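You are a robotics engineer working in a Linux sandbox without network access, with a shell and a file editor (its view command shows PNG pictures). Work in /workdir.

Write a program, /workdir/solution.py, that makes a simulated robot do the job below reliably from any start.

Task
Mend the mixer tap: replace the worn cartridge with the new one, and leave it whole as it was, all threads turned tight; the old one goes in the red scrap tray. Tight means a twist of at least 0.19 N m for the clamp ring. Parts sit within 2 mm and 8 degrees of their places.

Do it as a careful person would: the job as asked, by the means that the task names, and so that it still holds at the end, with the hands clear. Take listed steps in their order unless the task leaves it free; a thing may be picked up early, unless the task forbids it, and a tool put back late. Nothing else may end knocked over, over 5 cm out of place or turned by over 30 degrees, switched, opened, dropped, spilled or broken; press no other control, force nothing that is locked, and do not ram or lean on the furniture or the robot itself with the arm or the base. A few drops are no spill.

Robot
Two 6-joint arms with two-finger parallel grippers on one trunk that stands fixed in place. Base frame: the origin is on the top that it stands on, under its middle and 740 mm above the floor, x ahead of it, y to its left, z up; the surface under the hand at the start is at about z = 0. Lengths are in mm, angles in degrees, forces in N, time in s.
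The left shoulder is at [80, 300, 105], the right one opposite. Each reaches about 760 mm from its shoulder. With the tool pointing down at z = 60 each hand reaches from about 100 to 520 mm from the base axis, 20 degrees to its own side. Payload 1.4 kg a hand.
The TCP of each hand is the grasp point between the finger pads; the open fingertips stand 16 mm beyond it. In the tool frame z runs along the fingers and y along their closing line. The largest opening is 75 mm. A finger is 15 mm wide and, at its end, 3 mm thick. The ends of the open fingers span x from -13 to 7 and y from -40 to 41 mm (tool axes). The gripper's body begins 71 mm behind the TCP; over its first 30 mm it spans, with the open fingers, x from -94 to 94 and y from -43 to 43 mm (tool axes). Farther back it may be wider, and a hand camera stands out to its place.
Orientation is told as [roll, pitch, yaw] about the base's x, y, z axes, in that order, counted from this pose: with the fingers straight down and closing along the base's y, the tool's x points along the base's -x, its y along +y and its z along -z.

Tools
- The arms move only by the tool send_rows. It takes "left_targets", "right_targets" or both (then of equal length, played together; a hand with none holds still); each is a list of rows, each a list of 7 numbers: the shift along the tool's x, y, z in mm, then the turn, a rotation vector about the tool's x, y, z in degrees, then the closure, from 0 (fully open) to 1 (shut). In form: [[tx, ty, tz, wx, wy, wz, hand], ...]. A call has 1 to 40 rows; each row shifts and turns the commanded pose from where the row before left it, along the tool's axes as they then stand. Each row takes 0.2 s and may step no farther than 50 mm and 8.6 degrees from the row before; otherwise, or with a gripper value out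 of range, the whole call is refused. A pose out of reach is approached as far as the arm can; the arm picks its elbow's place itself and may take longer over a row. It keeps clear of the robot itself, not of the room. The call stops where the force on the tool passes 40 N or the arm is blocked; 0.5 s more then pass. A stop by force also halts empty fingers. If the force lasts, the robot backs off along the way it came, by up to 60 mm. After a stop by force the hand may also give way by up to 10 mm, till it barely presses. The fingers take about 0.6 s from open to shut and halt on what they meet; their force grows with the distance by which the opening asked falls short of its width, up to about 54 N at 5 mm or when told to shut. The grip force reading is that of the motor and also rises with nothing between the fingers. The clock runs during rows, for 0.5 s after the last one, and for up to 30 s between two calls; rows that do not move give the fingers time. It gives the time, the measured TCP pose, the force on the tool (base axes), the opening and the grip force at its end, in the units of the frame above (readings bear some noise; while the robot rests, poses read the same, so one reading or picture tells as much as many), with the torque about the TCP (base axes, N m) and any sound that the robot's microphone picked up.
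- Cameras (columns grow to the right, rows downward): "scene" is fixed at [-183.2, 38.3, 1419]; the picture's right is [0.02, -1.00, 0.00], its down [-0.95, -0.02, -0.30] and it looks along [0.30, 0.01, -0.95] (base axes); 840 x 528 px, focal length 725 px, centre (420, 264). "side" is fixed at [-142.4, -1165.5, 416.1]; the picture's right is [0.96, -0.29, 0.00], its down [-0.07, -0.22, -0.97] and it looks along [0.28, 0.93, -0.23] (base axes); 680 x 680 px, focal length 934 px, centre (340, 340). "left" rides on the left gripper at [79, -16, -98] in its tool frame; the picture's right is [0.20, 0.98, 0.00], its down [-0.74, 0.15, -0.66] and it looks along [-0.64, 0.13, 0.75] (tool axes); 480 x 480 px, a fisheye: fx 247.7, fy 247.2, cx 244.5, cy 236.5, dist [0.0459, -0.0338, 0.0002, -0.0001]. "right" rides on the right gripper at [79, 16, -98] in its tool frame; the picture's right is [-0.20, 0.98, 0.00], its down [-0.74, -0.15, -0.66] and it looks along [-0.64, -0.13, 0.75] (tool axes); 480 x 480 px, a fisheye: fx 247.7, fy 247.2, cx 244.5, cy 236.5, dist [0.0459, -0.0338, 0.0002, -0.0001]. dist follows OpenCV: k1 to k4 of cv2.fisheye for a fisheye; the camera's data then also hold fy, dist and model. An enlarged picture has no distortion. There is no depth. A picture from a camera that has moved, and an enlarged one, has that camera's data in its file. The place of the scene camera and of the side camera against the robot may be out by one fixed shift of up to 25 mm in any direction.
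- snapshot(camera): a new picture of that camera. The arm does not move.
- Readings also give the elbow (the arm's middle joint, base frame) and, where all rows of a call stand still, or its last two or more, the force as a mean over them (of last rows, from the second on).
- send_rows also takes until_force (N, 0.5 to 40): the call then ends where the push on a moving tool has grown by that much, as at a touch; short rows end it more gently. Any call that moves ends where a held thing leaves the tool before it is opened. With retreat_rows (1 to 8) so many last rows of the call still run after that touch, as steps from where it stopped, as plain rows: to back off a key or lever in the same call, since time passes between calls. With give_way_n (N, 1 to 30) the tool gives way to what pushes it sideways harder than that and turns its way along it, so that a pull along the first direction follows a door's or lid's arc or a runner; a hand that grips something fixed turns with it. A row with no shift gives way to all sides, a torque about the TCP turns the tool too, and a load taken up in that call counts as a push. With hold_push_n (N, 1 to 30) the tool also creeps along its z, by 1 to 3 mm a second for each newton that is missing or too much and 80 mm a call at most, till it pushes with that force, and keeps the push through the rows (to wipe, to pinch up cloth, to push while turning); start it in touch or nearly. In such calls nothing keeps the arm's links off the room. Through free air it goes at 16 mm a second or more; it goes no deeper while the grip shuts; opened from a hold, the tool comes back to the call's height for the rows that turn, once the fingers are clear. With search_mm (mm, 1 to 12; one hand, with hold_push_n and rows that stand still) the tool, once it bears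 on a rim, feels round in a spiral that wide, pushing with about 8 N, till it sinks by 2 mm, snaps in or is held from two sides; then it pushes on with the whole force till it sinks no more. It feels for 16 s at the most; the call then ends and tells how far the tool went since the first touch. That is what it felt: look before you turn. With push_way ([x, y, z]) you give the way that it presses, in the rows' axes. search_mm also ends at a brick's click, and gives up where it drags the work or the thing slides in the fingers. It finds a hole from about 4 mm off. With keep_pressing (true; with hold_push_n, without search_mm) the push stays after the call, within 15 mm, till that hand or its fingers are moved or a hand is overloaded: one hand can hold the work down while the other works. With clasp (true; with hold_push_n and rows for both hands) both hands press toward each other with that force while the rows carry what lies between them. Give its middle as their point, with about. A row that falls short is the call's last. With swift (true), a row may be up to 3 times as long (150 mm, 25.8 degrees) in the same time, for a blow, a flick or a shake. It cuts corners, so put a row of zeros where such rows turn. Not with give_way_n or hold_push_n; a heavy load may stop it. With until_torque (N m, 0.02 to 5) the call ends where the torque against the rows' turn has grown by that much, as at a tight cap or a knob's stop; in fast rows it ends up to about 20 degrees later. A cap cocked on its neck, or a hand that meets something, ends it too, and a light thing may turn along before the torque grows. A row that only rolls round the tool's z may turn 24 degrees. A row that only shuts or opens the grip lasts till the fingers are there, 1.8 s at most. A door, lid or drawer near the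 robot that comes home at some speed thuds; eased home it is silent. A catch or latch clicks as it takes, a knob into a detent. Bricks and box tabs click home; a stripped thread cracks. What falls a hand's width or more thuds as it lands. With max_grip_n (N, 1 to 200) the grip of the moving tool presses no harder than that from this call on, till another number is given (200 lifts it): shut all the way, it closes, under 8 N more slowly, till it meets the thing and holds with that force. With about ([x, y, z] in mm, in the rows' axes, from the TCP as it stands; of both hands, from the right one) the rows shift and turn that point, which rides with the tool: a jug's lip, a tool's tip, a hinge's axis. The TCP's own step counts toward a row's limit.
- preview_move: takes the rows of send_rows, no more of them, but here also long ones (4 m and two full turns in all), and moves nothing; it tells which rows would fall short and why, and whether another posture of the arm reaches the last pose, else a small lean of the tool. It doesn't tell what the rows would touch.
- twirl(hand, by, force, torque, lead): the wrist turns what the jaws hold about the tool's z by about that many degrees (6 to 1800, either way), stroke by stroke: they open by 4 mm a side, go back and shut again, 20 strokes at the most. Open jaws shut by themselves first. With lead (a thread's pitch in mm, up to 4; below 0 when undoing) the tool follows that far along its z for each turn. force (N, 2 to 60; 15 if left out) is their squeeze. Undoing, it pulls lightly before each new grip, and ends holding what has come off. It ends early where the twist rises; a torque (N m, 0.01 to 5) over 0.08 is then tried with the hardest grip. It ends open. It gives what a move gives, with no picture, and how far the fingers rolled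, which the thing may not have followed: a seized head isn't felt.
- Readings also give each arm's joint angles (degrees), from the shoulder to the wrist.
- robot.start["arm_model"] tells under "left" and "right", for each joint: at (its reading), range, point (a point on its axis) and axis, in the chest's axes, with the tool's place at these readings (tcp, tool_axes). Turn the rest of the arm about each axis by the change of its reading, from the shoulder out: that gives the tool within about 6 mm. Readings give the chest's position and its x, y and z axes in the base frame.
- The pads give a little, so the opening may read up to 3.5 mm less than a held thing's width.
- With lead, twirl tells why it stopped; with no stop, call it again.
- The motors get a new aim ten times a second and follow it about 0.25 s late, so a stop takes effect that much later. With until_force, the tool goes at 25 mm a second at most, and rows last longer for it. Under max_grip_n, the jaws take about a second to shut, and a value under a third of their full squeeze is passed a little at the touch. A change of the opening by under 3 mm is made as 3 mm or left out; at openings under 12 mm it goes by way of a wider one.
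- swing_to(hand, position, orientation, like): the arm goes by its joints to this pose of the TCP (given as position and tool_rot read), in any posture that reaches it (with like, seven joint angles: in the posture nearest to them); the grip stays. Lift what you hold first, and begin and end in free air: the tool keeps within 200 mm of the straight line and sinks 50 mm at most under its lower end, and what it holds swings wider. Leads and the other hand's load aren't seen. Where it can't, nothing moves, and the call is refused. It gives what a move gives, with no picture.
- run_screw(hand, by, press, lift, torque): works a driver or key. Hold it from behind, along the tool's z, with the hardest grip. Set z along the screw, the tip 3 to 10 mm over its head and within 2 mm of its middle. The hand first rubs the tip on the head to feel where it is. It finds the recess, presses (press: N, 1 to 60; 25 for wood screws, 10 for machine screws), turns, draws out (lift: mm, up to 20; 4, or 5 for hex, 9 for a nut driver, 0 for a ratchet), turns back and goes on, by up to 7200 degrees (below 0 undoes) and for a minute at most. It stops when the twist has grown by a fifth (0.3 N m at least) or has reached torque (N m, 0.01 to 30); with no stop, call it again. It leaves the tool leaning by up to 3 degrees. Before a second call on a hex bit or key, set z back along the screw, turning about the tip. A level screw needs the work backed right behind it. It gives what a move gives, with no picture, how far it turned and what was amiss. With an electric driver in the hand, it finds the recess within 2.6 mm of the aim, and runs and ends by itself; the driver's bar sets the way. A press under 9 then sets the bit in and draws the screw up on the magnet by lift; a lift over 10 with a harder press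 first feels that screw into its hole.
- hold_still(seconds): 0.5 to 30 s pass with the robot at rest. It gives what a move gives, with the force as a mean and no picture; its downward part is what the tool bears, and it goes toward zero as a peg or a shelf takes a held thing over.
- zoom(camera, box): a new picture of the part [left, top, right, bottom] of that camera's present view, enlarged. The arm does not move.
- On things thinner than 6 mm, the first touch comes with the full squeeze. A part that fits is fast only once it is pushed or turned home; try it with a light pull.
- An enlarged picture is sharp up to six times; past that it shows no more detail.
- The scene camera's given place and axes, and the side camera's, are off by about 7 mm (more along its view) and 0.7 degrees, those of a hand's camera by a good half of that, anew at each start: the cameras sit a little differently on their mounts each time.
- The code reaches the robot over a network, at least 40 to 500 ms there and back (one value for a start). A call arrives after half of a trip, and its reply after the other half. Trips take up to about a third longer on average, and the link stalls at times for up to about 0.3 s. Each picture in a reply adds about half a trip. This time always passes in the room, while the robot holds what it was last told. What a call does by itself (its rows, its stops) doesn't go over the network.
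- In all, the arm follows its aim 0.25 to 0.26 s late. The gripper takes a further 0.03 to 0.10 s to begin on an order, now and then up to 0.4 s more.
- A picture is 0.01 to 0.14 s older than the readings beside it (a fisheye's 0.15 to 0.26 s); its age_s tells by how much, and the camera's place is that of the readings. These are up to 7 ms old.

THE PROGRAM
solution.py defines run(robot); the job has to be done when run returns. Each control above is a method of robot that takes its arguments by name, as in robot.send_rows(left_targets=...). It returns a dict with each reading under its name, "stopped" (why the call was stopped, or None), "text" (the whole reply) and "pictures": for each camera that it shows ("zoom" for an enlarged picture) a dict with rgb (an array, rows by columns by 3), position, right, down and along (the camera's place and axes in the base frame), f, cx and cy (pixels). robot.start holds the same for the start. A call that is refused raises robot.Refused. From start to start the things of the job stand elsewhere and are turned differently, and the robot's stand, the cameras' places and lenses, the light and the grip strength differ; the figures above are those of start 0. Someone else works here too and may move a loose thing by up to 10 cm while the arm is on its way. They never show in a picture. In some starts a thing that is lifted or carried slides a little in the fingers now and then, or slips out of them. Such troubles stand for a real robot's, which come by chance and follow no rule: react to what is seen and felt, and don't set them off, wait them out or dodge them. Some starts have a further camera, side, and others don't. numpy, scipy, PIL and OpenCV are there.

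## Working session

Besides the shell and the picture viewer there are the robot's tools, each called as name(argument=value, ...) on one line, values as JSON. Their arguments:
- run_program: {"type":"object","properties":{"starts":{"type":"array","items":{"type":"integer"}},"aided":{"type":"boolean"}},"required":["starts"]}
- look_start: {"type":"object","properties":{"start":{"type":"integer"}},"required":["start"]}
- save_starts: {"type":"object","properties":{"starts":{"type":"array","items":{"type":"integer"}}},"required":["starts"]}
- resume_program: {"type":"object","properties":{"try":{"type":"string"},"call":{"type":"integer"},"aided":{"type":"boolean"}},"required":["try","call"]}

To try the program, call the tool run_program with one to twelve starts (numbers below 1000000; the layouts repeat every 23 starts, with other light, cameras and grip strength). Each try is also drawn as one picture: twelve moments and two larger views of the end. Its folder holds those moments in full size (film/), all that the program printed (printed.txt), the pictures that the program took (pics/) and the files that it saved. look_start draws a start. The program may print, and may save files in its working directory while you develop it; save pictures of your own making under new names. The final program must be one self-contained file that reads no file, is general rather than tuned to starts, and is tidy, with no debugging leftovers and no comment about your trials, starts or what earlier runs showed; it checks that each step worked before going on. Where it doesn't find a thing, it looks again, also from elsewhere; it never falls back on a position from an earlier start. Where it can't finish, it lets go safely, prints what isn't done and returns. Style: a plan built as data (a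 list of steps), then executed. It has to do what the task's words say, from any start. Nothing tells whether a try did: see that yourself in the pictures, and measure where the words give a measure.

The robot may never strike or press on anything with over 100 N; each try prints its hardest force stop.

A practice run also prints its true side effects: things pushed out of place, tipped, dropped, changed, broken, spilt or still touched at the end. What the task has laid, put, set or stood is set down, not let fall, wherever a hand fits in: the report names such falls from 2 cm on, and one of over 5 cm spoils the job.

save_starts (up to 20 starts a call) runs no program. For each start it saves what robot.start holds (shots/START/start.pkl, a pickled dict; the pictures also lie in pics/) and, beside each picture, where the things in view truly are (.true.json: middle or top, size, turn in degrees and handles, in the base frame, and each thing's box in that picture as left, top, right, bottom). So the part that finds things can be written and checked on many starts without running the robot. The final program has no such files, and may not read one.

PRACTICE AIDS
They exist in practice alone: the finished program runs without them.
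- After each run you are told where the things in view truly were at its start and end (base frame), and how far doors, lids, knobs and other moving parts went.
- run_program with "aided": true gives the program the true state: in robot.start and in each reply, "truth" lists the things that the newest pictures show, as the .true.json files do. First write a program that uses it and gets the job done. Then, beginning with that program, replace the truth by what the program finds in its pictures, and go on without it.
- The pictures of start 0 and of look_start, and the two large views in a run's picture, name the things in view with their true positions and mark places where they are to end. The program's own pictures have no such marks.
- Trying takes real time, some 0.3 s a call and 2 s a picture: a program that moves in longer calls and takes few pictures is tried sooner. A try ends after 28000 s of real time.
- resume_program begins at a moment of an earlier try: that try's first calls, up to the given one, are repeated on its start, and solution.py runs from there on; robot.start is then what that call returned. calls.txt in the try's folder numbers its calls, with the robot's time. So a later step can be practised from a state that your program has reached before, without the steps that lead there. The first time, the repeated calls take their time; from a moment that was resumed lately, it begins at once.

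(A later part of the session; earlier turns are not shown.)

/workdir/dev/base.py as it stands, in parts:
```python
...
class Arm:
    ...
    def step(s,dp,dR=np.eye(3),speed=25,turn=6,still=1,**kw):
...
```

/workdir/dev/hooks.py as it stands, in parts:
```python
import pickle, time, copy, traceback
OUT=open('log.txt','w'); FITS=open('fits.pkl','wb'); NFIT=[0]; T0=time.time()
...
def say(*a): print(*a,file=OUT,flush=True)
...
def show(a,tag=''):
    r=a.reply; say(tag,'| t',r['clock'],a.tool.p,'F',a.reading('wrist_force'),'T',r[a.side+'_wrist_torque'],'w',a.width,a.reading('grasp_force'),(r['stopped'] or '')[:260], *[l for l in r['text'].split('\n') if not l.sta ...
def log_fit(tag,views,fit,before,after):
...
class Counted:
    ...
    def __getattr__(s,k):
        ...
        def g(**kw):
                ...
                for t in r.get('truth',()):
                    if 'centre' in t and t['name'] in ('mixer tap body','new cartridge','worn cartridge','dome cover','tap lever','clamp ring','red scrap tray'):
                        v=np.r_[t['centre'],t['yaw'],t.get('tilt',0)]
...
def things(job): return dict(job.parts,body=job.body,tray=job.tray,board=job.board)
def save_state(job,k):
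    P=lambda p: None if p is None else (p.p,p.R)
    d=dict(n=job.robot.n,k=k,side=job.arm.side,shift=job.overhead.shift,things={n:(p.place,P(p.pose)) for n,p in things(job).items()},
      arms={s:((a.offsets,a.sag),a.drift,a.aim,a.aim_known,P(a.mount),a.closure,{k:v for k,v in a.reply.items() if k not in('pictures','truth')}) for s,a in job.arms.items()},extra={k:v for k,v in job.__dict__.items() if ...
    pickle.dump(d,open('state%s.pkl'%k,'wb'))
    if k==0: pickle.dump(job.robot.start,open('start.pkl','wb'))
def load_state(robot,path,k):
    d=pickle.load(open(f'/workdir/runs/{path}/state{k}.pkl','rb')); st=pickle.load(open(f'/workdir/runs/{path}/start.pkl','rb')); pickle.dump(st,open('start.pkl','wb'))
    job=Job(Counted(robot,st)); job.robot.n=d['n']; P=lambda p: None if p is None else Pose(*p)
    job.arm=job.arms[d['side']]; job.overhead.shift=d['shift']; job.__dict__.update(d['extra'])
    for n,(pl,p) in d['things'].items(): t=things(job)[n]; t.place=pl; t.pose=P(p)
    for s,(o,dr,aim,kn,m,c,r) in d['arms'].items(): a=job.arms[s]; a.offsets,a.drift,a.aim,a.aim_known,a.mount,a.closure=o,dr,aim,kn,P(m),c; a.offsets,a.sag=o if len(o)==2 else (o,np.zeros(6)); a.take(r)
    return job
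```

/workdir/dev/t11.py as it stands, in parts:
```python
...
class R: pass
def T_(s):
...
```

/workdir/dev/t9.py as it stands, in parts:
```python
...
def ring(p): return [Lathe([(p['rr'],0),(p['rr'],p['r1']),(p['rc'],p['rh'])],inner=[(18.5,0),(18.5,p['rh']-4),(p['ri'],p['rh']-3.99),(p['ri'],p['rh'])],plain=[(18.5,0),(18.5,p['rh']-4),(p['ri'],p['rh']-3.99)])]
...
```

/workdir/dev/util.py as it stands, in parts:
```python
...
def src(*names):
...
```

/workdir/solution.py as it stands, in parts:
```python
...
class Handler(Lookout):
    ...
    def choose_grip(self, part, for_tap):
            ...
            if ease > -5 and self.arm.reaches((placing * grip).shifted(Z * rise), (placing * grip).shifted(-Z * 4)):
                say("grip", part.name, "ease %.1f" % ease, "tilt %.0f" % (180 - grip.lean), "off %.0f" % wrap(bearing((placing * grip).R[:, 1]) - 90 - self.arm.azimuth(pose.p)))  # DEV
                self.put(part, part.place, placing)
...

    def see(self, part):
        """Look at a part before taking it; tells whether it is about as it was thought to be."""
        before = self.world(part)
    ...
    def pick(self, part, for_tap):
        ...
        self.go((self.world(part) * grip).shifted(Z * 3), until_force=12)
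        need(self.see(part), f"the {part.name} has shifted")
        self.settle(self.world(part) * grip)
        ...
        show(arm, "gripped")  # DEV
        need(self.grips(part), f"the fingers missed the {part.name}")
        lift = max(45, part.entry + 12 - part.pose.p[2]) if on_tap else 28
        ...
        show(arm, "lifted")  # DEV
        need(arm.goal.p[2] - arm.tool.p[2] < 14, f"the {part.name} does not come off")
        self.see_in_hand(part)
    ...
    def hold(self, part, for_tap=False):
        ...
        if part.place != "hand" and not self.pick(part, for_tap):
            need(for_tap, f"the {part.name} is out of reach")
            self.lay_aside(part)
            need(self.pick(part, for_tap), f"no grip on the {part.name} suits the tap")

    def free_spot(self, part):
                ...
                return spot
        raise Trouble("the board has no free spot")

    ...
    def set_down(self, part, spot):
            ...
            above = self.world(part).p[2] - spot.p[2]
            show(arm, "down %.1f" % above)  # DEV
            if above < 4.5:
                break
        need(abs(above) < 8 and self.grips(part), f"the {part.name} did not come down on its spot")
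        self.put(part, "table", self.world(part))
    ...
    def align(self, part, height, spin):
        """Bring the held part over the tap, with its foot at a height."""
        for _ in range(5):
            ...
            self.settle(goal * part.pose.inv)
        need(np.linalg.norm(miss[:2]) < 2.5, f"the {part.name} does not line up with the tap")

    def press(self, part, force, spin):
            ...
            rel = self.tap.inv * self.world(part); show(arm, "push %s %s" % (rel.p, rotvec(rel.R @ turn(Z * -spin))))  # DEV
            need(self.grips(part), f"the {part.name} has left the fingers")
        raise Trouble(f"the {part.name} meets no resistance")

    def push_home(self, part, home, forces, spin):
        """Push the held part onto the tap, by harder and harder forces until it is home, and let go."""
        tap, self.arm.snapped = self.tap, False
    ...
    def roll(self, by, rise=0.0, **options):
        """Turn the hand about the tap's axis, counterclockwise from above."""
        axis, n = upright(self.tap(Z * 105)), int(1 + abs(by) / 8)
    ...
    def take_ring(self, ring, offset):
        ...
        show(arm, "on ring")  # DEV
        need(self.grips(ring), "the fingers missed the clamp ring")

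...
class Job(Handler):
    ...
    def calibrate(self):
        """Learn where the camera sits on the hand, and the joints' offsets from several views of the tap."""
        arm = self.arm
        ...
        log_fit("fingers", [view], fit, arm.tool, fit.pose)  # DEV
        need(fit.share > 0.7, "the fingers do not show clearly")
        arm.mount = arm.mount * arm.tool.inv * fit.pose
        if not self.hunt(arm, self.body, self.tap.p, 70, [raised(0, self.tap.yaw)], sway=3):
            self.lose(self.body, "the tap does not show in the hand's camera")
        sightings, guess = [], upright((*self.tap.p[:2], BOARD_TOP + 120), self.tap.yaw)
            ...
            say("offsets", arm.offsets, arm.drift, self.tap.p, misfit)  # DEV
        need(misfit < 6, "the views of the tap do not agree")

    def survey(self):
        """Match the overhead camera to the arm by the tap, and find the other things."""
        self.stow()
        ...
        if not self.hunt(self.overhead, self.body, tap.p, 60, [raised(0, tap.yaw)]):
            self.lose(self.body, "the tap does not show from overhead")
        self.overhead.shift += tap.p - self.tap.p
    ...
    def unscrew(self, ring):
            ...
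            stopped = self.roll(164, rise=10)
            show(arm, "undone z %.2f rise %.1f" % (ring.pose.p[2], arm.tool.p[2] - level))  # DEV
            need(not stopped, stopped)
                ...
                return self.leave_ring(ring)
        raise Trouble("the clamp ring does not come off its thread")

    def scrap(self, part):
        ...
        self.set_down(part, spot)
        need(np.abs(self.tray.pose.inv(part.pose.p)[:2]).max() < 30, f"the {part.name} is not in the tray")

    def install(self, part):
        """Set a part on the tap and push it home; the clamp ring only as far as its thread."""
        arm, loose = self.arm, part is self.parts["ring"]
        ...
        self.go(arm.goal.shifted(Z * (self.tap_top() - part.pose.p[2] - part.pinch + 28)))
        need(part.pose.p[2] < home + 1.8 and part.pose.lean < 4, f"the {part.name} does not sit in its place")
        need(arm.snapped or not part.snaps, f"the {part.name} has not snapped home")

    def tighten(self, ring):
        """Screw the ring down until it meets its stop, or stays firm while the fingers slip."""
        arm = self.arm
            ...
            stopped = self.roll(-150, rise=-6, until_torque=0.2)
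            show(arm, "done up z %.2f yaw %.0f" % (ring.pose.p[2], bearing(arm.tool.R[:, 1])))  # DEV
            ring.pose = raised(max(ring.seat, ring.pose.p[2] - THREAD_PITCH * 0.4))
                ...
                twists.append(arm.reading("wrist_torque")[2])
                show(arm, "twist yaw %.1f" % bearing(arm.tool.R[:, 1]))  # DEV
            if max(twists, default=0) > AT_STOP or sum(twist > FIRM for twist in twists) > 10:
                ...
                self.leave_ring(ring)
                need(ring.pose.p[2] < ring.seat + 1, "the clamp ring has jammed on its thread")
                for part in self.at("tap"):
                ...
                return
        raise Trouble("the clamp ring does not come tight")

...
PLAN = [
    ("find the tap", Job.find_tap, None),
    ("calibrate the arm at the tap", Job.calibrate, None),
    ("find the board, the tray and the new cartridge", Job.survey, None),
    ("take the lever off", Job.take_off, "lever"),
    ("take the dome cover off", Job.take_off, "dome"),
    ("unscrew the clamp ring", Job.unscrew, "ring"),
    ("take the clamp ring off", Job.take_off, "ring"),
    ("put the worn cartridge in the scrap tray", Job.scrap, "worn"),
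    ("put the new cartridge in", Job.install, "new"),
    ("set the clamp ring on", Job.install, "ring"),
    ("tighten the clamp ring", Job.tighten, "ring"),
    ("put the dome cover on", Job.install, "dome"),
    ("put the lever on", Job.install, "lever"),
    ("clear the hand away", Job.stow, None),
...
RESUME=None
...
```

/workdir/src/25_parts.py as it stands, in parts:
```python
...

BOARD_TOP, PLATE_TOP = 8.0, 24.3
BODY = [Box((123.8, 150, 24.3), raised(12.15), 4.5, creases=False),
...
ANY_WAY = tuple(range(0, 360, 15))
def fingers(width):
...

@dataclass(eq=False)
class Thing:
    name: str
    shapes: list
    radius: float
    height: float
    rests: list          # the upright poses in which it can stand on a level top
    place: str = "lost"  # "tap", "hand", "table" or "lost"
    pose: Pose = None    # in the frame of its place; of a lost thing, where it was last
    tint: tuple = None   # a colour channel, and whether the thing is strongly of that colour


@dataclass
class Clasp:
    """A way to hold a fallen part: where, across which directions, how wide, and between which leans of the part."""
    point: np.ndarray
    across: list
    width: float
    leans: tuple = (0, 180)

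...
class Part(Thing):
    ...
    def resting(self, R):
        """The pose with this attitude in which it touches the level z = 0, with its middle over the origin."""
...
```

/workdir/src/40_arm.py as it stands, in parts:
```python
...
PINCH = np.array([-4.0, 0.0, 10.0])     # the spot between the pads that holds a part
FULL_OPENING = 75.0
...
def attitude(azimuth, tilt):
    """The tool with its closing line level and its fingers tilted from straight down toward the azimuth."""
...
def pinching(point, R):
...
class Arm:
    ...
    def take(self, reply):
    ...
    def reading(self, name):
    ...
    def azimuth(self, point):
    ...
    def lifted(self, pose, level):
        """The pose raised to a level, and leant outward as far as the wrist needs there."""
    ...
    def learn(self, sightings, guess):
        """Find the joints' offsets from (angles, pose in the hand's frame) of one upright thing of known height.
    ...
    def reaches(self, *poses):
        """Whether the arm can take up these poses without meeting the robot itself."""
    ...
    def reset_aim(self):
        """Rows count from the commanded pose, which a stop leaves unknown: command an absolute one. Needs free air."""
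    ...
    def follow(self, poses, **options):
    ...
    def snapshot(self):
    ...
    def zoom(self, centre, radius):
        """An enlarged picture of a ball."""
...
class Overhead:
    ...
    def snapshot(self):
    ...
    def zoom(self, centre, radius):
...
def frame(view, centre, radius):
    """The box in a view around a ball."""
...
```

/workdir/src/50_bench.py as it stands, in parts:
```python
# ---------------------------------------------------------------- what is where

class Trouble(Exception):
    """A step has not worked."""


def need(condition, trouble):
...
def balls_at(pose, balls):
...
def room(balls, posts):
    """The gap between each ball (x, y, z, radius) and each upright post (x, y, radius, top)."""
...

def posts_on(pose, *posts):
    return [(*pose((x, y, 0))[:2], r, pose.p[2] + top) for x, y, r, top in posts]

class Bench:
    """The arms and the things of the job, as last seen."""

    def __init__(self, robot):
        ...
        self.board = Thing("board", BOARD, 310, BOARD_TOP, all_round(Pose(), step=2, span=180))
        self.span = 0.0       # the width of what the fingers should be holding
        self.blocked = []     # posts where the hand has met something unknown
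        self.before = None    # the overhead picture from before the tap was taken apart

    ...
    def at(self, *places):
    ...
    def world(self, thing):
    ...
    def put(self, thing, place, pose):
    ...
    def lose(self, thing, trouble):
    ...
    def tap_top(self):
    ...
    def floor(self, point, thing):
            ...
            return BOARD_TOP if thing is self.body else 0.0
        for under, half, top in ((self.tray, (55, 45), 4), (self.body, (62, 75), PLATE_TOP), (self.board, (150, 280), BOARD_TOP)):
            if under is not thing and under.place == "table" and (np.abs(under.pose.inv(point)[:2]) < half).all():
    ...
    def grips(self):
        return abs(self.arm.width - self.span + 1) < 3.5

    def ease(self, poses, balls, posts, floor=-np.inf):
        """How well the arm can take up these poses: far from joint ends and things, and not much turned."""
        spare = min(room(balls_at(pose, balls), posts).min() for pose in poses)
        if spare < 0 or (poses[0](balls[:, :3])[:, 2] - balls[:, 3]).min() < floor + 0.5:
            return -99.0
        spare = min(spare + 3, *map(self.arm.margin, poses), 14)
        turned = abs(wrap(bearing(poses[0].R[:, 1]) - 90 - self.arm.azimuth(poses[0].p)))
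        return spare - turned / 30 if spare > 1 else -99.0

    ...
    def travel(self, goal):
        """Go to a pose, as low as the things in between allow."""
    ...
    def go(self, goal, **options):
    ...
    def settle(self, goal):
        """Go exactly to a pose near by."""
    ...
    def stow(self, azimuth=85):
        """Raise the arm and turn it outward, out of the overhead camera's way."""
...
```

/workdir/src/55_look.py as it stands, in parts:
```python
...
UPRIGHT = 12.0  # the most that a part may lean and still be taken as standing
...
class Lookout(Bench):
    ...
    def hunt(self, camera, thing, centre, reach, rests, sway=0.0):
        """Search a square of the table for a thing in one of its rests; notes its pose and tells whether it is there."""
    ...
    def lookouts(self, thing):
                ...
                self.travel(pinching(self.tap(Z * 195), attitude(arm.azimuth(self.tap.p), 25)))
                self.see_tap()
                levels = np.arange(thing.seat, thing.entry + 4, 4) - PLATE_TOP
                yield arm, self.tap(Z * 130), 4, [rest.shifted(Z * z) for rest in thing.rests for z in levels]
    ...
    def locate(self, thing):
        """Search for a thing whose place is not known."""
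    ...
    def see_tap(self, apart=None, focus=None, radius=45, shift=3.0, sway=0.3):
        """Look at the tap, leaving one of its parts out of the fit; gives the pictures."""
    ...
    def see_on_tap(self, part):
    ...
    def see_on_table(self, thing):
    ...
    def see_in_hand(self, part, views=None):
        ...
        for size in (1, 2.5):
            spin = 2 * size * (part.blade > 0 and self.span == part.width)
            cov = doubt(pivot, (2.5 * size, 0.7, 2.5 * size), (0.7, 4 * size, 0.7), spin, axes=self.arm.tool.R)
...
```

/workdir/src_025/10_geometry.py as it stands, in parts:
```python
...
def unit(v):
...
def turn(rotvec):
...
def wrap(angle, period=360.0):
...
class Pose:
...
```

```bash
cd /workdir && cp src/60_job.py /tmp/60_old.py && cat > src/58_grips.py <<'EOF'
# ---------------------------------------------------------------- choosing grips and spots

GAPE = 22.0   # by how much the fingers open beyond a part's width
PULL = 70.0   # how far the soft arm may have to aim upward to draw a part off the tap


def best_first(rated):
    return sorted(rated, key=lambda entry: -entry[0])


def rightings(pose, line):
    """(merit, attitude) in which to set down a fallen part, held across a line, so that it ends nearer to upright."""
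    if pose.lean > 135:
        return [(40 - short, turn(way * line * (90 - short)) @ pose.R) for way in (1, -1) for short in (0, 5, 10)]
    axis = unit(np.cross(pose.R[:, 2], Z))
    return [(40 - short / 2, turn(axis * (pose.lean - short)) @ pose.R) for short in range(0, 25, 6) if short < pose.lean / 2]


class Planner(Lookout):
    def placings(self, pose, spins, hand, rise, balls, posts):
        """The like placings of a part as (ease, pose), the easiest first; hand is the hand's pose in its frame."""
        natural = self.arm.azimuth(pose.p) - bearing((pose * hand).R[:, 1]) + 90
        poses = [pose * raised(0, spin) for spin in spins if abs(wrap(spin - natural)) < 112]
        rated = [(self.ease([p * hand, (p * hand).shifted(Z * rise)], balls, posts, pose.p[2]), p) for p in poses]
        return best_first(rated) or [(UNFIT, pose)]

    def tap_placing(self, part, hand):
        balls, rise = self.arm.balls(part.width + GAPE), part.entry + 12 - part.seat
        return self.placings(self.tap * raised(part.seat), part.spins, hand, rise, balls, self.posts(self.body))[0]

    def upright_grip(self, part, for_tap):
        """The grip on a standing part that is easiest here and, if asked, at the tap."""
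        pose, on_tap, rated = self.world(part), part.place == "tap", []
        balls, posts = self.arm.balls(part.width + GAPE), self.posts(self.body if on_tap else part)
        rise = PULL if on_tap else 35
        for facing in part.facings:
            for tilt in (20, 28, 36, 10, 0):
                hand = pinching(Z * part.pinch, attitude(facing, tilt))
                limit = self.tap_placing(part, hand)[0] if for_tap else np.inf
                rated += [(min(ease, limit) - abs(tilt - 20) / 6, placing, hand)
                          for ease, placing in self.placings(pose, part.spins, hand, rise, balls, posts)]
        for ease, placing, hand in best_first(rated)[:12]:
            if ease > UNFIT and self.arm.reaches((placing * hand).shifted(Z * rise), (placing * hand).shifted(-Z * 4)):
                say("grip", part.name, "ease %.1f" % ease, "tilt %.0f" % (180 - hand.lean), "off %.0f" % wrap(bearing((placing * hand).R[:, 1]) - 90 - self.arm.azimuth(pose.p)))  # DEV
                self.put(part, part.place, placing)
                return Grip(hand, part.width)
        return None

    def clasping_grip(self, part, to_right):
        """A grip on a part that lies anyhow; if asked and where possible, one by which it can be turned toward upright."""
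        pose, posts, rated = part.pose, self.posts(part), []
        floor = pose.p[2] - part.resting(pose.R).p[2]
        for clasp in (c for c in part.clasps if c.leans[0] <= pose.lean <= c.leans[1]):
            balls = self.arm.balls(clasp.width + GAPE)
            for line in (pose.R @ across for across in clasp.across if abs(pose.R[2] @ across) < 0.1):
                rests = [(merit, part.resting(R)) for merit, R in [(0, pose.R), *rightings(pose, line) * to_right]]
                for tilt in range(-48, 49, 6):
                    hand = pinching(pose(clasp.point), attitude(bearing(line) - 90, tilt))
                    ease = self.ease([hand, hand.shifted(Z * 50)], balls, posts, floor) - abs(tilt - 10) / 12
                    rated += [(ease + merit, rest, Grip(pose.inv * hand, clasp.width, rest.R)) for merit, rest in rests
                              if ease > UNFIT and lowest(rest * pose.inv * hand, balls) > 1]
        for merit, rest, grip in best_first(rated)[:150]:
            hand = grip.on(pose)
            if self.handy_turns(rest * grip.hand) and self.arm.reaches(hand.shifted(Z * 50), hand):
                say("clasp", part.name, "merit %.1f" % merit, "lean %.0f -> %.0f" % (pose.lean, rest.lean), "hand %.0f -> %.0f" % (180 - hand.lean, 180 - (rest * grip.hand).lean), "of", len(rated))  # DEV
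                return grip
        return None

    def choose_grip(self, part, for_tap):
        grip = None
        if part.place == "tap" or part.pose.lean < UPRIGHT:
            grip = (for_tap and self.upright_grip(part, True)) or self.upright_grip(part, False)
        if not grip and part.place == "table":
            grip = self.clasping_grip(part, for_tap)
        need(grip, f"the {part.name} is out of reach")
        return grip

    def facing(self, point, hand, turned):
        """The frame at a point in which the hand faces away from its arm, turned by an angle."""
        return upright(point, self.arm.azimuth(point) + turned + 90 - bearing(hand.R[:, 1]))

    def handy_turns(self, hand):
        """The turns from facing outward at which the arm can hold the hand in this way over the board."""
        point = self.arm.joints.foot + heading(self.arm.azimuth(self.tap.p)) * HANDY + Z * BOARD_TOP
        return [turned for turned in range(-90, 91, 30) if self.arm.margin(self.facing(point, hand, turned) * hand) > 8]

    def free_spot(self, part):
        """A pose on the board where the held part and the hand have room."""
        arm, posts, load, rated = self.arm, self.posts(), self.load(), []
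        rest = self.grip.rest_of(part)
        hand = rest * part.pose.inv
        turns = self.handy_turns(hand) or [0]
        for point in self.board.pose([(x, y, BOARD_TOP) for x in range(-90, 91, 15) for y in range(-210, 211, 15)]):
            if self.floor(point, part) < self.board.pose.p[2] + BOARD_TOP + 1:
                reach = np.linalg.norm(point - arm.joints.foot)
                effort = (np.linalg.norm(point - self.tap.p) + abs(reach - HANDY) + point[0] / 2) / 12
                for turned in turns:
                    spot = self.facing(point, hand, turned)
                    spare = room(balls_at(spot * hand, load), posts).min()
                    rated += [(min(spare, 45) - effort - abs(turned) / 6, spot)] * (spare > 8)
        for _, spot in best_first(rated)[:200]:
            if min(arm.margin((spot * hand).shifted(Z * z)) for z in (-14, 50)) > 5 and arm.reaches((spot * hand).shifted(-Z * 12)):
                return spot * rest
        raise Trouble("the board has no free spot")

    def tray_spot(self, part):
        rest, posts = self.grip.rest_of(part), self.posts()
        balls = np.r_[self.arm.balls(self.grip.width + GAPE), balls_at(part.pose, part.balls() * (1, 1, 1, 0.7))]
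        spots = [(self.placings(self.tray.pose * upright((x, 0, TRAY_FLOOR)), ANY_WAY, rest * part.pose.inv, 55, balls, posts)[0], x)
                 for x in (0, -22, 22)]
        return best_first([(ease - abs(x), spot) for (ease, spot), x in spots])[0][1] * rest


EOF
python3 - <<'EOF'
import re
p='/workdir/src/50_bench.py'; s=open(p).read()
s=s.replace('''def posts_on(pose, *posts):''','''def lowest(pose, balls):
    return (pose(balls[:, :3])[:, 2] - balls[:, 3]).min()


def posts_on(pose, *posts):''')
s=s.replace('''class Bench:
''','''@dataclass
class Grip:
    """The hand's pose in a part's frame and the width held; for a fallen part, the attitude in which to set it down."""
    hand: Pose
    width: float
    attitude: np.ndarray = None

    def on(self, pose):
        """The hand's pose on a part, with its closing line made level."""
        hand = pose * self.hand
        line = hand.R[:, 1]
        return pinching(hand(PINCH), turn(np.degrees(np.cross(line, unit(line * (1, 1, 0))))) @ hand.R)

    def rest_of(self, part):
        return Pose() if self.attitude is None else part.resting(self.attitude)


class Bench:
''')
s=s.replace('''# ---------------------------------------------------------------- what is where
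''','''# ---------------------------------------------------------------- what is where

UNFIT = -99.0   # the ease of a pose that will not do
HANDY = 290.0   # the distance from its foot at which an arm works best

''')
s=s.replace('''        self.span = 0.0       # the width of what the fingers should be holding
''','''        self.grip = Grip(Pose(), 0.0)   # the grip taken last
''')
s=s.replace('''        self.blocked = []     # posts''','''        self.blocked = []               # posts''').replace('''        self.before = None    # the''','''        self.before = None              # the''')
s=s.replace("self.arm.width - self.span + 1","self.arm.width - self.grip.width + 1")
s=s.replace('''        if spare < 0 or (poses[0](balls[:, :3])[:, 2] - balls[:, 3]).min() < floor + 0.5:
            return -99.0''','''        if spare < 0 or lowest(poses[0], balls) < floor:
            return UNFIT''').replace("if spare > 1 else -99.0","if spare > 1 else UNFIT").replace("def ease(self, poses, balls, posts, floor=-np.inf):","def ease(self, poses, balls, posts, floor):")
s=s.replace("(self.tray, (55, 45), 4)","(self.tray, (55, 45), TRAY_FLOOR)")
open(p,'w').write(s)
p='/workdir/src/25_parts.py'; s=open(p).read()
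s=s.replace("BOARD_TOP, PLATE_TOP = 8.0, 24.3","BOARD_TOP, PLATE_TOP, TRAY_FLOOR = 8.0, 24.3, 4.0")
open(p,'w').write(s)
p='/workdir/src/55_look.py'; s=open(p).read()
s=s.replace("self.span == part.width","self.grip.width == part.width")
s=s.replace('''                self.see_tap()
                levels''','''                self.see_tap(focus=50, radius=70)
                levels''')
open(p,'w').write(s)
EOF
cat > src/60_job.py <<'EOF'
# ---------------------------------------------------------------- handling the parts

THREAD_PITCH = 1.5
RING_LOOSE = 96.0   # height of the clamp ring's foot when it rests on the thread
FIRM, AT_STOP = 0.35, 0.6   # N m at the wrist, which include the wrist's own friction
PUSHES = (14, 24, 33)


class Handler(Planner):
    def see(self, part):
        """Look at a part before taking it; tells whether it is about as it was thought to be."""
        before = self.world(part)
        if part.place == "tap":
            self.see_on_tap(part)
        else:
            self.see_on_table(part)
        return (np.abs(before.twist_to(self.world(part))) < 10).all()

    def over(self, part, hand):
        """A pose of the hand raised until the fingertips are clear of a part."""
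        balls = balls_at(self.world(part), part.balls())
        top = self.tap.p[2] + self.tap_top() if part.place == "tap" else (balls[:, 2] + np.minimum(balls[:, 3], 14)).max()
        return hand.shifted(Z * (top + 28 - hand(PINCH)[2]))

    def pick(self, part, for_tap):
        """Take a part from the tap or the table."""
        arm, on_tap = self.arm, part.place == "tap"
        for _ in range(3):
            self.grip = grip = self.choose_grip(part, for_tap)
            arm.grip(grip.width + GAPE)
            self.travel(self.over(part, grip.on(self.world(part))))
            if self.see(part):
                break
        self.go(self.over(part, grip.on(self.world(part))).shifted(-Z * 4), shake=True)
        self.go(grip.on(self.world(part)).shifted(Z * 3), until_force=12)
        need(self.see(part), f"the {part.name} has shifted")
        self.settle(grip.on(self.world(part)))
        arm.grip(0)
        show(arm, "gripped")  # DEV
        need(self.grips(), f"the fingers missed the {part.name}")
        self.put(part, "hand", self.world(part))
        if on_tap:
            self.pull(part)
        else:
            self.go(arm.goal.shifted(Z * 28), pace=4)
        show(arm, "lifted")  # DEV
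        self.see_in_hand(part)

    def steer(self, part, upright_as, rise, pace):
        """Aim the held part up or down, righting it and giving way sideways, since the arm leans under load."""
        arm, pose, felt = self.arm, self.world(part), self.arm.reading("wrist_force")[:2]
        twist = np.r_[0.25 * (felt - felt.clip(-3, 3)), rise, 0.6 * pose.twist_to(upright_as)[3:]]
        goal = pose.nudged(twist) * pose.inv * arm.goal
        self.go(arm.lifted(goal, goal.p[2]), pace=pace)
        rel = self.tap.inv * self.world(part); show(arm, "steer %s %s lag %.0f" % (rel.p, self.world(part).twist_to(upright_as)[3:], arm.goal.p[2] - arm.tool.p[2]))  # DEV
        need(self.grips(), f"the {part.name} has left the fingers")

    def pull(self, part):
        """Draw the held part straight up until it is clear of the tap."""
        arm, start = self.arm, self.world(part)
        for _ in range(14):
            lag = arm.goal.p[2] - arm.tool.p[2]
            if (self.tap.inv * self.world(part)).p[2] > part.entry + 6 and lag < 12:
                return
            need(arm.reading("wrist_force")[2] > -PUSHES[-1], f"the {part.name} is stuck")
            self.steer(part, start, 10, pace=4)
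        raise Trouble(f"the {part.name} does not come off")

    def hold(self, part, for_tap=False):
        """Have a part in the hand; for the tap, by way of standing it up or of a handier spot if need be."""
        for _ in range(12):
            self.locate(part)
            if part.place != "hand":
                self.pick(part, for_tap)
            if not for_tap or (self.grip.attitude is None and self.tap_placing(part, part.pose.inv)[0] > UNFIT):
                return
            self.lay_aside(part)
        raise Trouble(f"no grip on the {part.name} suits the tap")

    def release(self):
        self.arm.grip(self.grip.width + GAPE)
        if not self.arm.aim_known:
            self.arm.reset_aim()

    def set_down(self, part, spot):
        """Lower the held part onto a spot under it until it touches, let go, and see where it has come to rest."""
        arm = self.arm
        self.see_in_hand(part)
        self.go((spot * part.pose.inv).shifted(Z * 9), shake=True)
        for force in (5, 10):
            arm.line((spot * part.pose.inv).shifted(-Z * 14), pace=2.5, until_force=force)
            above = self.world(part).p[2] - spot.p[2]
            show(arm, "down %.1f" % above)  # DEV
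            if above < 4.5:
                break
        if above > 8:
            self.blocked.append((*spot.p[:2], 15, spot.p[2] + above))
        need(abs(above) < 8 and self.grips(), f"the {part.name} did not come down on its spot")
        self.put(part, "table", self.world(part))
        self.release()
        if self.grip.attitude is None:
            self.go(self.over(part, arm.goal))
            self.see_on_table(part)
        else:
            self.go(arm.goal.shifted(-arm.goal.R[:, 2] * 30))
            self.go(arm.goal.shifted(Z * 25))
            part.place = "lost"
            self.locate(part)

    def lay_aside(self, part):
        """Set the held part down on a free spot."""
        spot = self.free_spot(part)
        self.travel((spot * part.pose.inv).shifted(Z * 20))
        self.set_down(part, spot)

    def align(self, part, height, spin):
        """Bring the held part over the tap, with its foot at a height."""
        for _ in range(5):
            self.see_in_hand(part, self.see_tap(focus=height + 5, radius=48))
            goal = self.tap * raised(height, spin)
            miss = self.world(part).twist_to(goal)
            say("align", height, miss)  # DEV
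            if np.linalg.norm(miss[:2]) < 0.9 and abs(miss[2]) < 3 and np.linalg.norm(miss[3:]) < 1.2:
                return
            self.settle(goal * part.pose.inv)
        need(np.linalg.norm(miss[:2]) < 2.5, f"the {part.name} does not line up with the tap")

    def press(self, part, force, spin):
        """Push the held part down until the wrist feels a force or the part snaps in."""
        for _ in range(30):
            missing = force - self.arm.reading("wrist_force")[2]
            if missing < 0 or self.arm.snapped:
                return
            self.steer(part, self.tap * raised(0, spin), -np.clip(missing / 2, 3, 6), pace=2)
        raise Trouble(f"the {part.name} meets no resistance")

    def push_home(self, part, home, forces, spin):
        """Push the held part onto the tap, by harder and harder forces until it is home, and let go."""
        tap, self.arm.snapped = self.tap, False
        for force in forces:
            self.press(part, force, spin)
            self.see_in_hand(part, self.see_tap(focus=home + 20, radius=48))
            reached = self.tap.inv * self.world(part)
            say("pressed", force, reached.p, reached.lean)  # DEV
            if self.arm.snapped if part.snaps else reached.p[2] < home + 0.7:
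                break
        self.body.pose = tap  # the loaded arm bends, which made the tap seem lower
        self.go(tap * reached * part.pose.inv, pace=4)
        self.put(part, "tap", tap * reached)
        self.release()

    # ---- the thread

    def on_ring(self, ring, offset, tilt):
        return pinching(self.tap(Z * (ring.pose.p[2] + ring.pinch)), attitude(self.arm.azimuth(self.tap.p) + offset, tilt))

    def ring_tilt(self, ring):
        """The least tilt of the hand with which the wrist has room for whole strokes."""
        def margin(tilt):
            return min(self.arm.margin(self.on_ring(ring, offset, tilt).shifted(Z * 18)) for offset in range(-80, 81, 20))

        return max(range(0, 21, 4), key=lambda tilt: min(margin(tilt), 2))

    def over_ring(self):
        return pinching(self.tap(Z * 168), attitude(self.arm.azimuth(self.tap.p), 20))

    def roll(self, by, rise=0.0, **options):
        """Turn the hand about the tap's axis, counterclockwise from above."""
        axis, n = upright(self.tap(Z * 105)), int(1 + abs(by) / 8)
        start = axis.inv * self.arm.goal
        return self.arm.follow([axis * raised(rise * min(1, 3 * k / n), by * k / n) * start for k in range(1, n + 1)], **options)

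    def rolled(self):
        return wrap(bearing(self.arm.goal.R[:, 1]) - 90 - self.arm.azimuth(self.tap.p))

    def roll_to(self, offset):
        stopped = self.roll(offset - self.rolled())
        need(not stopped, stopped)

    def take_ring(self, ring, offset, tilt):
        """Shut the fingers on the ring, with the hand turned by offset from facing outward."""
        arm, self.grip = self.arm, Grip(Pose(), ring.width)
        self.release()
        if np.linalg.norm(arm.tool(PINCH) - self.on_ring(ring, 0, tilt)(PINCH)) > 15:
            self.travel(self.over_ring())
            self.see_on_tap(ring)
            self.go(self.over_ring(), shake=True)
            self.go(self.on_ring(ring, 0, tilt), until_force=12)
        self.roll_to(offset)
        self.see_on_tap(ring)
        self.settle(self.on_ring(ring, offset, tilt))
        arm.grip(0)
        show(arm, "on ring tilt %d" % tilt)  # DEV
        need(self.grips(), "the fingers missed the clamp ring")

    def leave_ring(self, ring):
        self.release()
        self.roll_to(0)
        self.see_on_tap(ring)
        self.go(self.over_ring())


# ---------------------------------------------------------------- the job

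class Job(Handler):
    def find_tap(self):
        self.locate(self.body)
        self.arm = min(self.arms.values(), key=lambda arm: np.linalg.norm(self.tap.p - arm.joints.foot))

    def calibrate(self):
        """Learn where the camera sits on the hand, and the joints' offsets from several views of the tap."""
        arm = self.arm
        arm.grip(FULL_OPENING)
        self.travel(Pose(self.tap(Z * 215), attitude(arm.azimuth(self.tap.p), 25)))
        view = arm.zoom(arm.tool.p, 62)
        fit = fit_pose([view], fingers(arm.width), arm.tool, doubt(arm.tool, 4.5, sway=0.35, pivot=view.eye), tries=6)
        log_fit("fingers", [view], fit, arm.tool, fit.pose)  # DEV
        need(fit.share > 0.7, "the fingers do not show clearly")
        arm.mount = arm.mount * arm.tool.inv * fit.pose
        if not self.hunt(arm, self.body, self.tap.p, 70, [raised(0, self.tap.yaw)], sway=3):
            self.lose(self.body, "the tap does not show in the hand's camera")
        sightings, guess = [], upright((*self.tap.p[:2], BOARD_TOP + 120), self.tap.yaw)
        for tilt, roll in ((25, 0), (17, 55), (17, -55), (35, 0)):
            if sightings:
                self.travel(Pose(self.tap(Z * 195), attitude(arm.azimuth(self.tap.p), tilt) @ turn(Z * roll)))
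            self.see_tap(focus=110, radius=55, shift=4, sway=2 / (1 + len(sightings)))
            sightings.append((arm.angles, arm.tool.inv * self.tap * raised(120)))
            middle, misfit = arm.learn(sightings, guess)
            self.body.pose = middle * raised(-120)
            say("offsets", arm.offsets, arm.drift, self.tap.p, misfit)  # DEV
        need(misfit < 6, "the views of the tap do not agree")

    def survey(self):
        """Match the overhead camera to the arm by the tap, and find the other things."""
        self.stow()
        tap = self.tap
        if not self.hunt(self.overhead, self.body, tap.p, 60, [raised(0, tap.yaw)]):
            self.lose(self.body, "the tap does not show from overhead")
        self.overhead.shift += tap.p - self.tap.p
        self.body.pose = tap
        picture = self.overhead.snapshot()
        for thing in (self.board, self.tray, self.parts["new"]):
            self.locate(thing)
        self.before = picture

    def take_off(self, part):
        self.locate(part)
        if part.place != "table":
            self.hold(part)
            self.lay_aside(part)

    def unscrew(self, ring):
        """Turn the ring stroke by stroke, pulling lightly, until it lifts off its thread."""
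        self.locate(ring)
        arm, tilt = self.arm, self.ring_tilt(ring)
        for _ in range(18):
            self.take_ring(ring, -82, tilt)
            level = arm.tool.p[2]
            stopped = self.roll(164, rise=10)
            show(arm, "undone z %.2f rise %.1f" % (ring.pose.p[2], arm.tool.p[2] - level))  # DEV
            need(not stopped, stopped)
            free = arm.tool.p[2] - level > 5 and ring.pose.p[2] > RING_LOOSE - 1.5
            self.go(arm.goal.shifted(-Z * (13 if free else 9)), pace=3)
            ring.pose = raised(min(RING_LOOSE, ring.pose.p[2] + THREAD_PITCH / 2))
            if free:
                return self.leave_ring(ring)
        raise Trouble("the clamp ring does not come off its thread")

    def in_tray(self, part):
        middle = self.tray.pose.inv(self.world(part)(Z * part.height / 2))
        return part.place == "table" and (np.abs(middle) < (46, 36, part.height / 2 + 12)).all()

    def scrap(self, part):
        for thing in (self.tray, part):
            self.locate(thing)
        if not self.in_tray(part):
            self.hold(part)
            self.travel((self.tray_spot(part) * part.pose.inv).shifted(Z * 55))
            self.see_on_table(self.tray)
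            spot = self.tray_spot(part)
            self.travel((spot * part.pose.inv).shifted(Z * 45))
            self.set_down(part, spot)
            need(self.in_tray(part), f"the {part.name} is not in the tray")

    def install(self, part):
        """Set a part on the tap and push it home; the clamp ring only as far as its thread."""
        arm, loose = self.arm, part is self.parts["ring"]
        home = RING_LOOSE if loose else part.seat
        self.hold(part, for_tap=True)
        seat = self.tap_placing(part, part.pose.inv)[1]
        spin = (self.tap.inv * seat).yaw
        self.travel((seat * part.pose.inv).shifted(Z * (part.entry + 12 - part.seat)))
        if part.mouth < part.entry:
            self.align(part, part.entry + 10, spin)
        self.align(part, part.mouth + 6, spin)
        self.push_home(part, home, (7,) if loose else PUSHES, spin)
        self.see_on_tap(part)
        say("seated", part.pose.p, part.pose.lean, part.pose.yaw)  # DEV
        self.go(self.over(part, arm.goal))
        need(part.pose.p[2] < home + 1.8 and part.pose.lean < 4, f"the {part.name} does not sit in its place")
        need(arm.snapped or not part.snaps, f"the {part.name} has not snapped home")

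    def tighten(self, ring):
        """Screw the ring down until it meets its stop, or stays firm while the fingers slip."""
        if ring.place != "tap":
            self.locate(ring)
        if ring.place != "tap":
            self.install(ring)
        arm, tilt = self.arm, self.ring_tilt(ring)
        for _ in range(18):
            self.take_ring(ring, 82, tilt)
            stopped = self.roll(-150, rise=-6, until_torque=0.2)
            show(arm, "done up z %.2f yaw %.0f" % (ring.pose.p[2], bearing(arm.tool.R[:, 1])))  # DEV
            ring.pose = raised(max(ring.seat, ring.pose.p[2] - THREAD_PITCH * 0.4))
            twists = []
            while stopped and len(twists) < 18 and max(twists, default=0) < AT_STOP and self.rolled() > -85:
                self.roll(-3)
                twists.append(arm.reading("wrist_torque")[2])
                show(arm, "twist yaw %.1f" % bearing(arm.tool.R[:, 1]))  # DEV
            if max(twists, default=0) > AT_STOP or sum(twist > FIRM for twist in twists) > 10:
                self.roll(4)
                self.leave_ring(ring)
                need(ring.pose.p[2] < ring.seat + 1, "the clamp ring has jammed on its thread")
                for part in self.at("tap"):
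                    part.pose = raised(part.seat)
                return
        raise Trouble("the clamp ring does not come tight")

    # ---- when a step fails

    def recover(self):
        """Get the hand clear, leaving behind a part that sticks in the tap."""
        arm = self.arm
        if arm.closure == 1 and self.grips():
            arm.reset_aim()
        for part in self.at("hand"):
            pose = self.world(part)
            if not self.grips():
                self.put(part, "lost", pose)
            elif (np.abs(self.tap.inv(pose.p) - Z * part.seat) < (8, 8, part.mouth - part.seat + 2)).all():
                self.put(part, "tap", pose)
        if not self.at("hand"):
            self.release()
        if arm.tool.p[2] < 190:
            arm.line(arm.lifted(arm.goal, min(190, arm.tool.p[2] + 70)), pace=6)
        self.locate(self.body)

    def attempt(self, step, *parts):
        """Try a step until it has worked; gives the last trouble if it has not."""
        trouble = None
        for _ in range(6):
            try:
                if trouble:
                    self.recover()
                step(self, *parts)
                return None
            except (Trouble, self.robot.Refused) as error:
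                trouble = str(error)
                dev_trouble(self, trouble)  # DEV
        return trouble

    def let_go(self):
        """Put down what the hand holds, where it is if it cannot be laid aside, and move the hand clear."""
        self.attempt(Job.recover)
        for part in self.at("hand"):
            if self.attempt(Job.lay_aside, part) and part.place == "hand":
                self.arm.line(self.arm.goal.shifted(-Z * self.arm.tool.p[2]), pace=4, until_force=6)
                self.put(part, "table", self.world(part))
                self.attempt(Job.recover)
        self.attempt(Job.stow)


PLAN = [
    ("find the tap", Job.find_tap),
    ("calibrate the arm at the tap", Job.calibrate),
    ("find the board, the tray and the new cartridge", Job.survey),
    ("take the lever off", Job.take_off, "lever"),
    ("take the dome cover off", Job.take_off, "dome"),
    ("unscrew the clamp ring", Job.unscrew, "ring"),
    ("take the clamp ring off", Job.take_off, "ring"),
    ("put the worn cartridge in the scrap tray", Job.scrap, "worn"),
    ("put the new cartridge in", Job.install, "new"),
    ("set the clamp ring on", Job.install, "ring"),
    ("tighten the clamp ring", Job.tighten, "ring"),
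    ("put the dome cover on", Job.install, "dome"),
    ("put the lever on", Job.install, "lever"),
    ("move the hand clear", Job.stow),
]


def run(robot):
    job = Job(robot)
    job, first = dev_start(robot)  # DEV
    for number, (what, step, *names) in enumerate(PLAN):
        if number < first: continue  # DEV
        dev_step(job, number, what)  # DEV
        trouble = job.attempt(step, *(job.parts[name] for name in names))
        if trouble:
            job.let_go()
            print(f"Could not {what}: {trouble}.")
            print("Not done: " + "; ".join(entry[0] for entry in PLAN[number:]) + ".")
            return
    dev_step(job, 99, "done")  # DEV
    print("The tap is mended and the worn cartridge is in the scrap tray.")
EOF
cat dev/t11.py dev/util.py; sed -n 1,30p dev/t18.py
```

```text
from util import *
globals().update(src())
import time
class R: pass
def T_(s):
    T={}
    for f in glob.glob(f'/workdir/shots/{s}/pics/*.true.json'):
        d=json.load(open(f)); d=d if isinstance(d,list) else d.get('things',d)
        for t in d: T[t['name']]=t
    return T
if __name__=='__main__':
  for s in range(23):
    r=R(); r.start=pickle.load(open(f'shots/{s}/start.pkl','rb')); T=T_(s); a=Arm(r,'left' if s==5 else 'right')
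    tap=upright([*T['dome cover']['centre'][:2],8],T['dome cover']['yaw']-90); az=a.azimuth(tap.p)
    m=[a.margin(pinching(tap((0,0,112)),attitude(az+d,0))) for d in (-105,-90,-45,0,45,90,105)]
    new=upright(T['new cartridge']['centre']-Z*30,T['new cartridge']['yaw']+90)
    best=max((min(max(min(a.margin(P*raised(z,sp)*pinching(Z*55,attitude(f,t))) for z in zs) for sp in (0,180)) for P,zs in ((new,(0,40)),(tap,(78,115)))),f,t) for f in (0,90) for t in (10,20,30,40))
    lev=max((min(a.margin(tap*raised(z)*pinching(Z*12.5,attitude(f,t))) for z in (122,165)),f,t) for f in (162,180,198) for t in (20,30))
    lf=T['mixer tap leaflet']; 
    print(s,'r %d'%np.linalg.norm(tap.p-a.joints.foot),np.round(m).astype(int),'cart',np.round(best),'lever',np.round(lev),'L',np.round(r.start['left_position']),'R',np.round(r.start['right_position']),'leaf',lf['centre'][:2],lf['yaw'],lf['size'] if s==0 else '')
import sys,json,cv2,numpy as np,glob,pickle
sys.path.insert(0,'/workdir/dev')
def load(f):
    p=json.load(open(f[:-4]+'.json')); p={k:(np.array(v) if isinstance(v,list) else v) for k,v in p.items()}
    p['rgb']=cv2.imread(f)[:,:,::-1].copy(); return p
def rectify(p,c,rr,z0,z1,s=7,proj=None):
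    d=np.array(c[:2])-p['position'][:2]; d/=np.linalg.norm(d); e=np.array([d[1],-d[0],0])
    r,z=np.meshgrid(np.arange(-rr,rr,1/s),np.arange(z1,z0,-1/s))
    X=np.array([c[0],c[1],0])+r[...,None]*e+z[...,None]*np.array([0,0,1.])
    u=proj(p,X).astype(np.float32); im=cv2.remap(p['rgb'][:,:,::-1].copy(),u[...,0],u[...,1],cv2.INTER_CUBIC)
    ov=im.copy()
    for zz in range(int(np.ceil(z0/5)*5),int(z1),5):
        y=int(round((z1-zz)*s)); cv2.line(ov,(0,y),(im.shape[1],y),(255,0,255) if zz%10==0 else (255,255,0),1); cv2.putText(im,str(zz),(0,y),0,.4,(0,0,255),1);cv2.putText(ov,str(zz),(0,y),0,.4,(0,0,255),1)
    for x in range(-int(rr//5*5),int(rr),5):
        xx=int(round((x+rr)*s)); cv2.line(ov,(xx,0),(xx,im.shape[0]),(255,0,255) if x%10==0 else (255,255,0),1)
    return cv2.addWeighted(im,.7,ov,.3,0)
def src(*names):
    g={}
    for f in sorted(glob.glob('/workdir/src/*.py')):
        exec(compile(open(f).read(),f,'exec'),g)
    return g
def draw(o,up=2,crop=True):
    im=cv2.resize(o.view.rgb[:,:,::-1],None,fx=up,fy=up,interpolation=cv2.INTER_CUBIC)
    off=o.offsets(3)
    for u,d in zip(o.at,off):
        c=(0,255,0) if abs(d)<max(1,.22*o.scale) else (0,0,255)
        cv2.circle(im,tuple(int(x) for x in np.round(((u+.5)*up-.5)*8)),8,c,-1,cv2.LINE_AA,3)
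    return im
def tile(I,cols,out):
    H=max(i.shape[0] for i in I);W=max(i.shape[1] for i in I)
    I=[np.pad(i,((0,H-i.shape[0]),(0,W-i.shape[1]),(0,0))) for i in I]
    while len(I)%cols: I.append(I[0]*0)
    cv2.imwrite(out,np.vstack([np.hstack(I[j:j+cols]) for j in range(0,len(I),cols)]))
np.set_printoptions(precision=2,suppress=True,linewidth=160)
import pickle,sys,glob,numpy as np
exec(''.join(open(f).read() for f in sorted(glob.glob('src/*.py'))))
np.set_printoptions(precision=2,suppress=True,linewidth=200)
D=pickle.load(open('runs/022_start0/data.pkl','rb')); st=pickle.load(open('runs/022_start0/start.pkl','rb'))
K=Kinematics(st,'right')
A=[];B=[]
for d in D:
    tool,pts,ax=K.chain(d['q']); tcp=(tool*HAND.inv).p
    tau=np.einsum('ij,ij->i',ax,np.cross((tcp-pts)/1000,d['F'])+d['T'])
    A.append(d['q']-d['aim']);B.append(tau)
    print(d['tag'].ljust(7),A[-1],tau)
A=np.array(A);B=np.array(B)
for j in range(6):
    c=np.polyfit(A[:,j],B[:,j],1); print(j,'K Nm/deg',c,'res',np.std(B[:,j]-np.polyval(c,A[:,j])))
```

```bash
cd /workdir && python3 - <<'EOF'
p='/workdir/src/60_job.py'; s=open(p).read()
s=s.replace("else (balls[:, 2] + np.minimum(balls[:, 3], 14)).max()","else (balls[:, 2] + balls[:, 3]).max() - 4")
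s=s.replace("self.go(arm.lifted(goal, goal.p[2]), pace=pace)","self.go(arm.lifted(goal, goal.p[2]) if rise > 0 else goal, pace=pace)")
s=s.replace('''        self.locate(ring)
        arm, tilt = self.arm, self.ring_tilt(ring)
        for _ in range(18):
            self.take_ring(ring, -82, tilt)''','''        self.locate(ring)
        if ring.place != "tap":
            return
        arm, tilt = self.arm, self.ring_tilt(ring)
        for _ in range(18):
            self.take_ring(ring, -82, tilt)''')
s=s.replace('''        if ring.place != "tap":
            self.locate(ring)
        if ring.place != "tap":''','''        self.locate(ring)
        if ring.place != "tap":''')
open(p,'w').write(s)
p='/workdir/src/58_grips.py'; s=open(p).read()
s=s.replace("self.arm.balls(part.width + GAPE), part.entry + 12 - part.seat","self.arm.balls(part.width + GAPE), max(45, part.entry + 16 - part.seat)")
open(p,'w').write(s)
p='/workdir/dev/hooks.py'; s=open(p).read()
s=s[:s.index("def save_state")]
s+='''def save_state(job,k):
    P=lambda p: None if p is None else (p.p,p.R)
    d=dict(n=job.robot.n,k=k,side=job.arm.side,shift=job.overhead.shift,things={n:(p.place,P(p.pose)) for n,p in things(job).items()},
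      arms={s:((a.offsets,a.sag),a.drift,a.aim,a.aim_known,P(a.mount),a.closure,{k:v for k,v in a.reply.items() if k not in('pictures','truth')}) for s,a in job.arms.items()},
      grip=(P(job.grip.hand),job.grip.width,job.grip.attitude),blocked=job.blocked,before=job.before is not None)
    pickle.dump(d,open('state%s.pkl'%k,'wb'))
    if k==0: pickle.dump(job.robot.start,open('start.pkl','wb'))
    if job.before is not None and not os.path.exists('before.pkl'): pickle.dump(job.before.rgb,open('before.pkl','wb'))
def load_state(robot,path,k):
    d=pickle.load(open(f'/workdir/runs/{path}/state{k}.pkl','rb')); st=pickle.load(open(f'/workdir/runs/{path}/start.pkl','rb')); pickle.dump(st,open('start.pkl','wb'))
    job=Job(Counted(robot,st)); job.robot.n=d['n']; P=lambda p: None if p is None else Pose(*p)
    job.arm=job.arms[d['side']]; job.overhead.shift=d['shift']
    for n,(pl,p) in d['things'].items(): t=things(job)[n]; t.place=pl; t.pose=P(p)
    for s,(o,dr,aim,kn,m,c,r) in d['arms'].items(): a=job.arms[s]; a.drift,a.aim,a.aim_known,a.mount,a.closure=dr,aim,kn,P(m),c; a.offsets,a.sag=o; a.take(r)
    if 'grip' in d:
        job.grip=Grip(P(d['grip'][0]),*d['grip'][1:]); job.blocked=d['blocked']
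        if d['before']: job.before=View({**st['pictures']['scene'],'rgb':pickle.load(open(f'/workdir/runs/{path}/before.pkl','rb'))},job.overhead.shift)
    elif k==3: job.before=job.overhead.snapshot()
    return job
STEP=[0,0]
def dev_start(robot):
    if not RESUME: return Job(Counted(robot)),0
    job=load_state(robot,*RESUME); say('resumed',RESUME)
    if '_' in str(RESUME[1]): job.attempt(Job.recover)
    return job,int(str(RESUME[1]).split('_')[0])
def dev_step(job,k,what):
    STEP[:]=k,0; save_state(job,k); say('==',k,what,'call',job.robot.n,'real %.0f cpu %.0f'%(time.time()-T0,time.process_time()))
def dev_trouble(job,e):
    tag='%d_%d'%tuple(STEP); STEP[1]+=1
    print('TROUBLE',tag,e[:70]); say('TROUBLE',tag,e[:200],'call',job.robot.n); show(job.arm,'trouble'); save_state(job,tag)
'''
s=s.replace("import pickle, time,","import os, pickle, time,")
open(p,'w').write(s)
EOF
cat > dev/t19.py <<'EOF'
# offline: grips over all layouts
from t11 import *
from t11 import T_
import util
G=util.src(); G['say']=lambda *a: LOG.append(' '.join(map(str,a))); LOG=[]
globals().update(G)
class Rb:
    def preview_move(s,**k): return {'text':''}
def bench(s):
    r=Rb(); r.start=pickle.load(open(f'shots/{s}/start.pkl','rb')); T=T_(s); j=Job(r); j.arm=j.arms['left' if s==5 else 'right']
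    j.put(j.body,'table',upright([*T['dome cover']['centre'][:2],8],T['dome cover']['yaw']-90))
    j.put(j.parts['new'],'table',upright(np.array(T['new cartridge']['centre'])-Z*30,T['new cartridge']['yaw']+90))
    t=T['red scrap tray']; j.put(j.tray,'table',upright([*t['centre'][:2],t['centre'][2]-14],t['yaw']))
    return j,T
if __name__=='__main__':
  j,T=bench(0); print({k:(np.round(v['centre']),round(v['yaw']),v.get('size')) for k,v in T.items() if 'centre' in v})
EOF
cd /workdir && PYTHONPATH=dev python3 dev/t19.py; grep -h "^located" runs/025_start{1,5,11}/log.txt
```

```text
located tap [ 324.9 -121.6    8. ] 157.10983237917927 8.537736462515939e-07
located board [ 341.2 -156.1    0. ] 0.27581343709072564 0.0
located scrap tray [ 335.8 -271.9    8. ] 170.54982454463422 0.0
located new cartridge [ 253.8 -366.4    8. ] -0.7737821057150859 0.0
located scrap tray [ 330.5 -332.7    8. ] 9.965064730522641 8.537736462515939e-07
located tap [ 344.7 -199.     8. ] 119.57543223112785 0.0
located tap [365.6 307.2   8. ] -175.66425456468343 0.0
located board [300.9 219.    0. ] 178.08060260621326 1.2074182697257333e-06
located scrap tray [224.   23.2   8. ] 35.8819178547862 0.0
located new cartridge [182.1 142.8   8. ] 1.050910744986657 0.0
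located tap [ 361.9 -125.2    8. ] -125.35037715595804 1.4787793334710982e-06
located board [ 415.8 -180.9    0. ] 43.91783871658809 0.0
located scrap tray [ 484.8 -315.8    8. ] 49.633415275908696 8.537736462515939e-07
located new cartridge [ 457.4 -426.4    8. ] -0.6869052409141962 0.0Traceback (most recent call last):
  File "/workdir/dev/t19.py", line 2, in <module>
    from t11 import *
  File "/workdir/dev/t11.py", line 1, in <module>
    from util import *
  File "/workdir/dev/util.py", line 1, in <module>
    import sys,json,cv2,numpy as np,glob,pickle
ModuleNotFoundError: No module named 'cv2'
```

```bash
cd /workdir && echo $PYTHONPATH; python3 dev/t19.py
```

```text
  File "/workdir/dev/t19.py", line 16, in <module>
    j,T=bench(0); print({k:(np.round(v['centre']),round(v['yaw']),v.get('size')) for k,v in T.items() if 'centre' in v})
                                                        ~^^^^^^^
KeyError: 'yaw'
```

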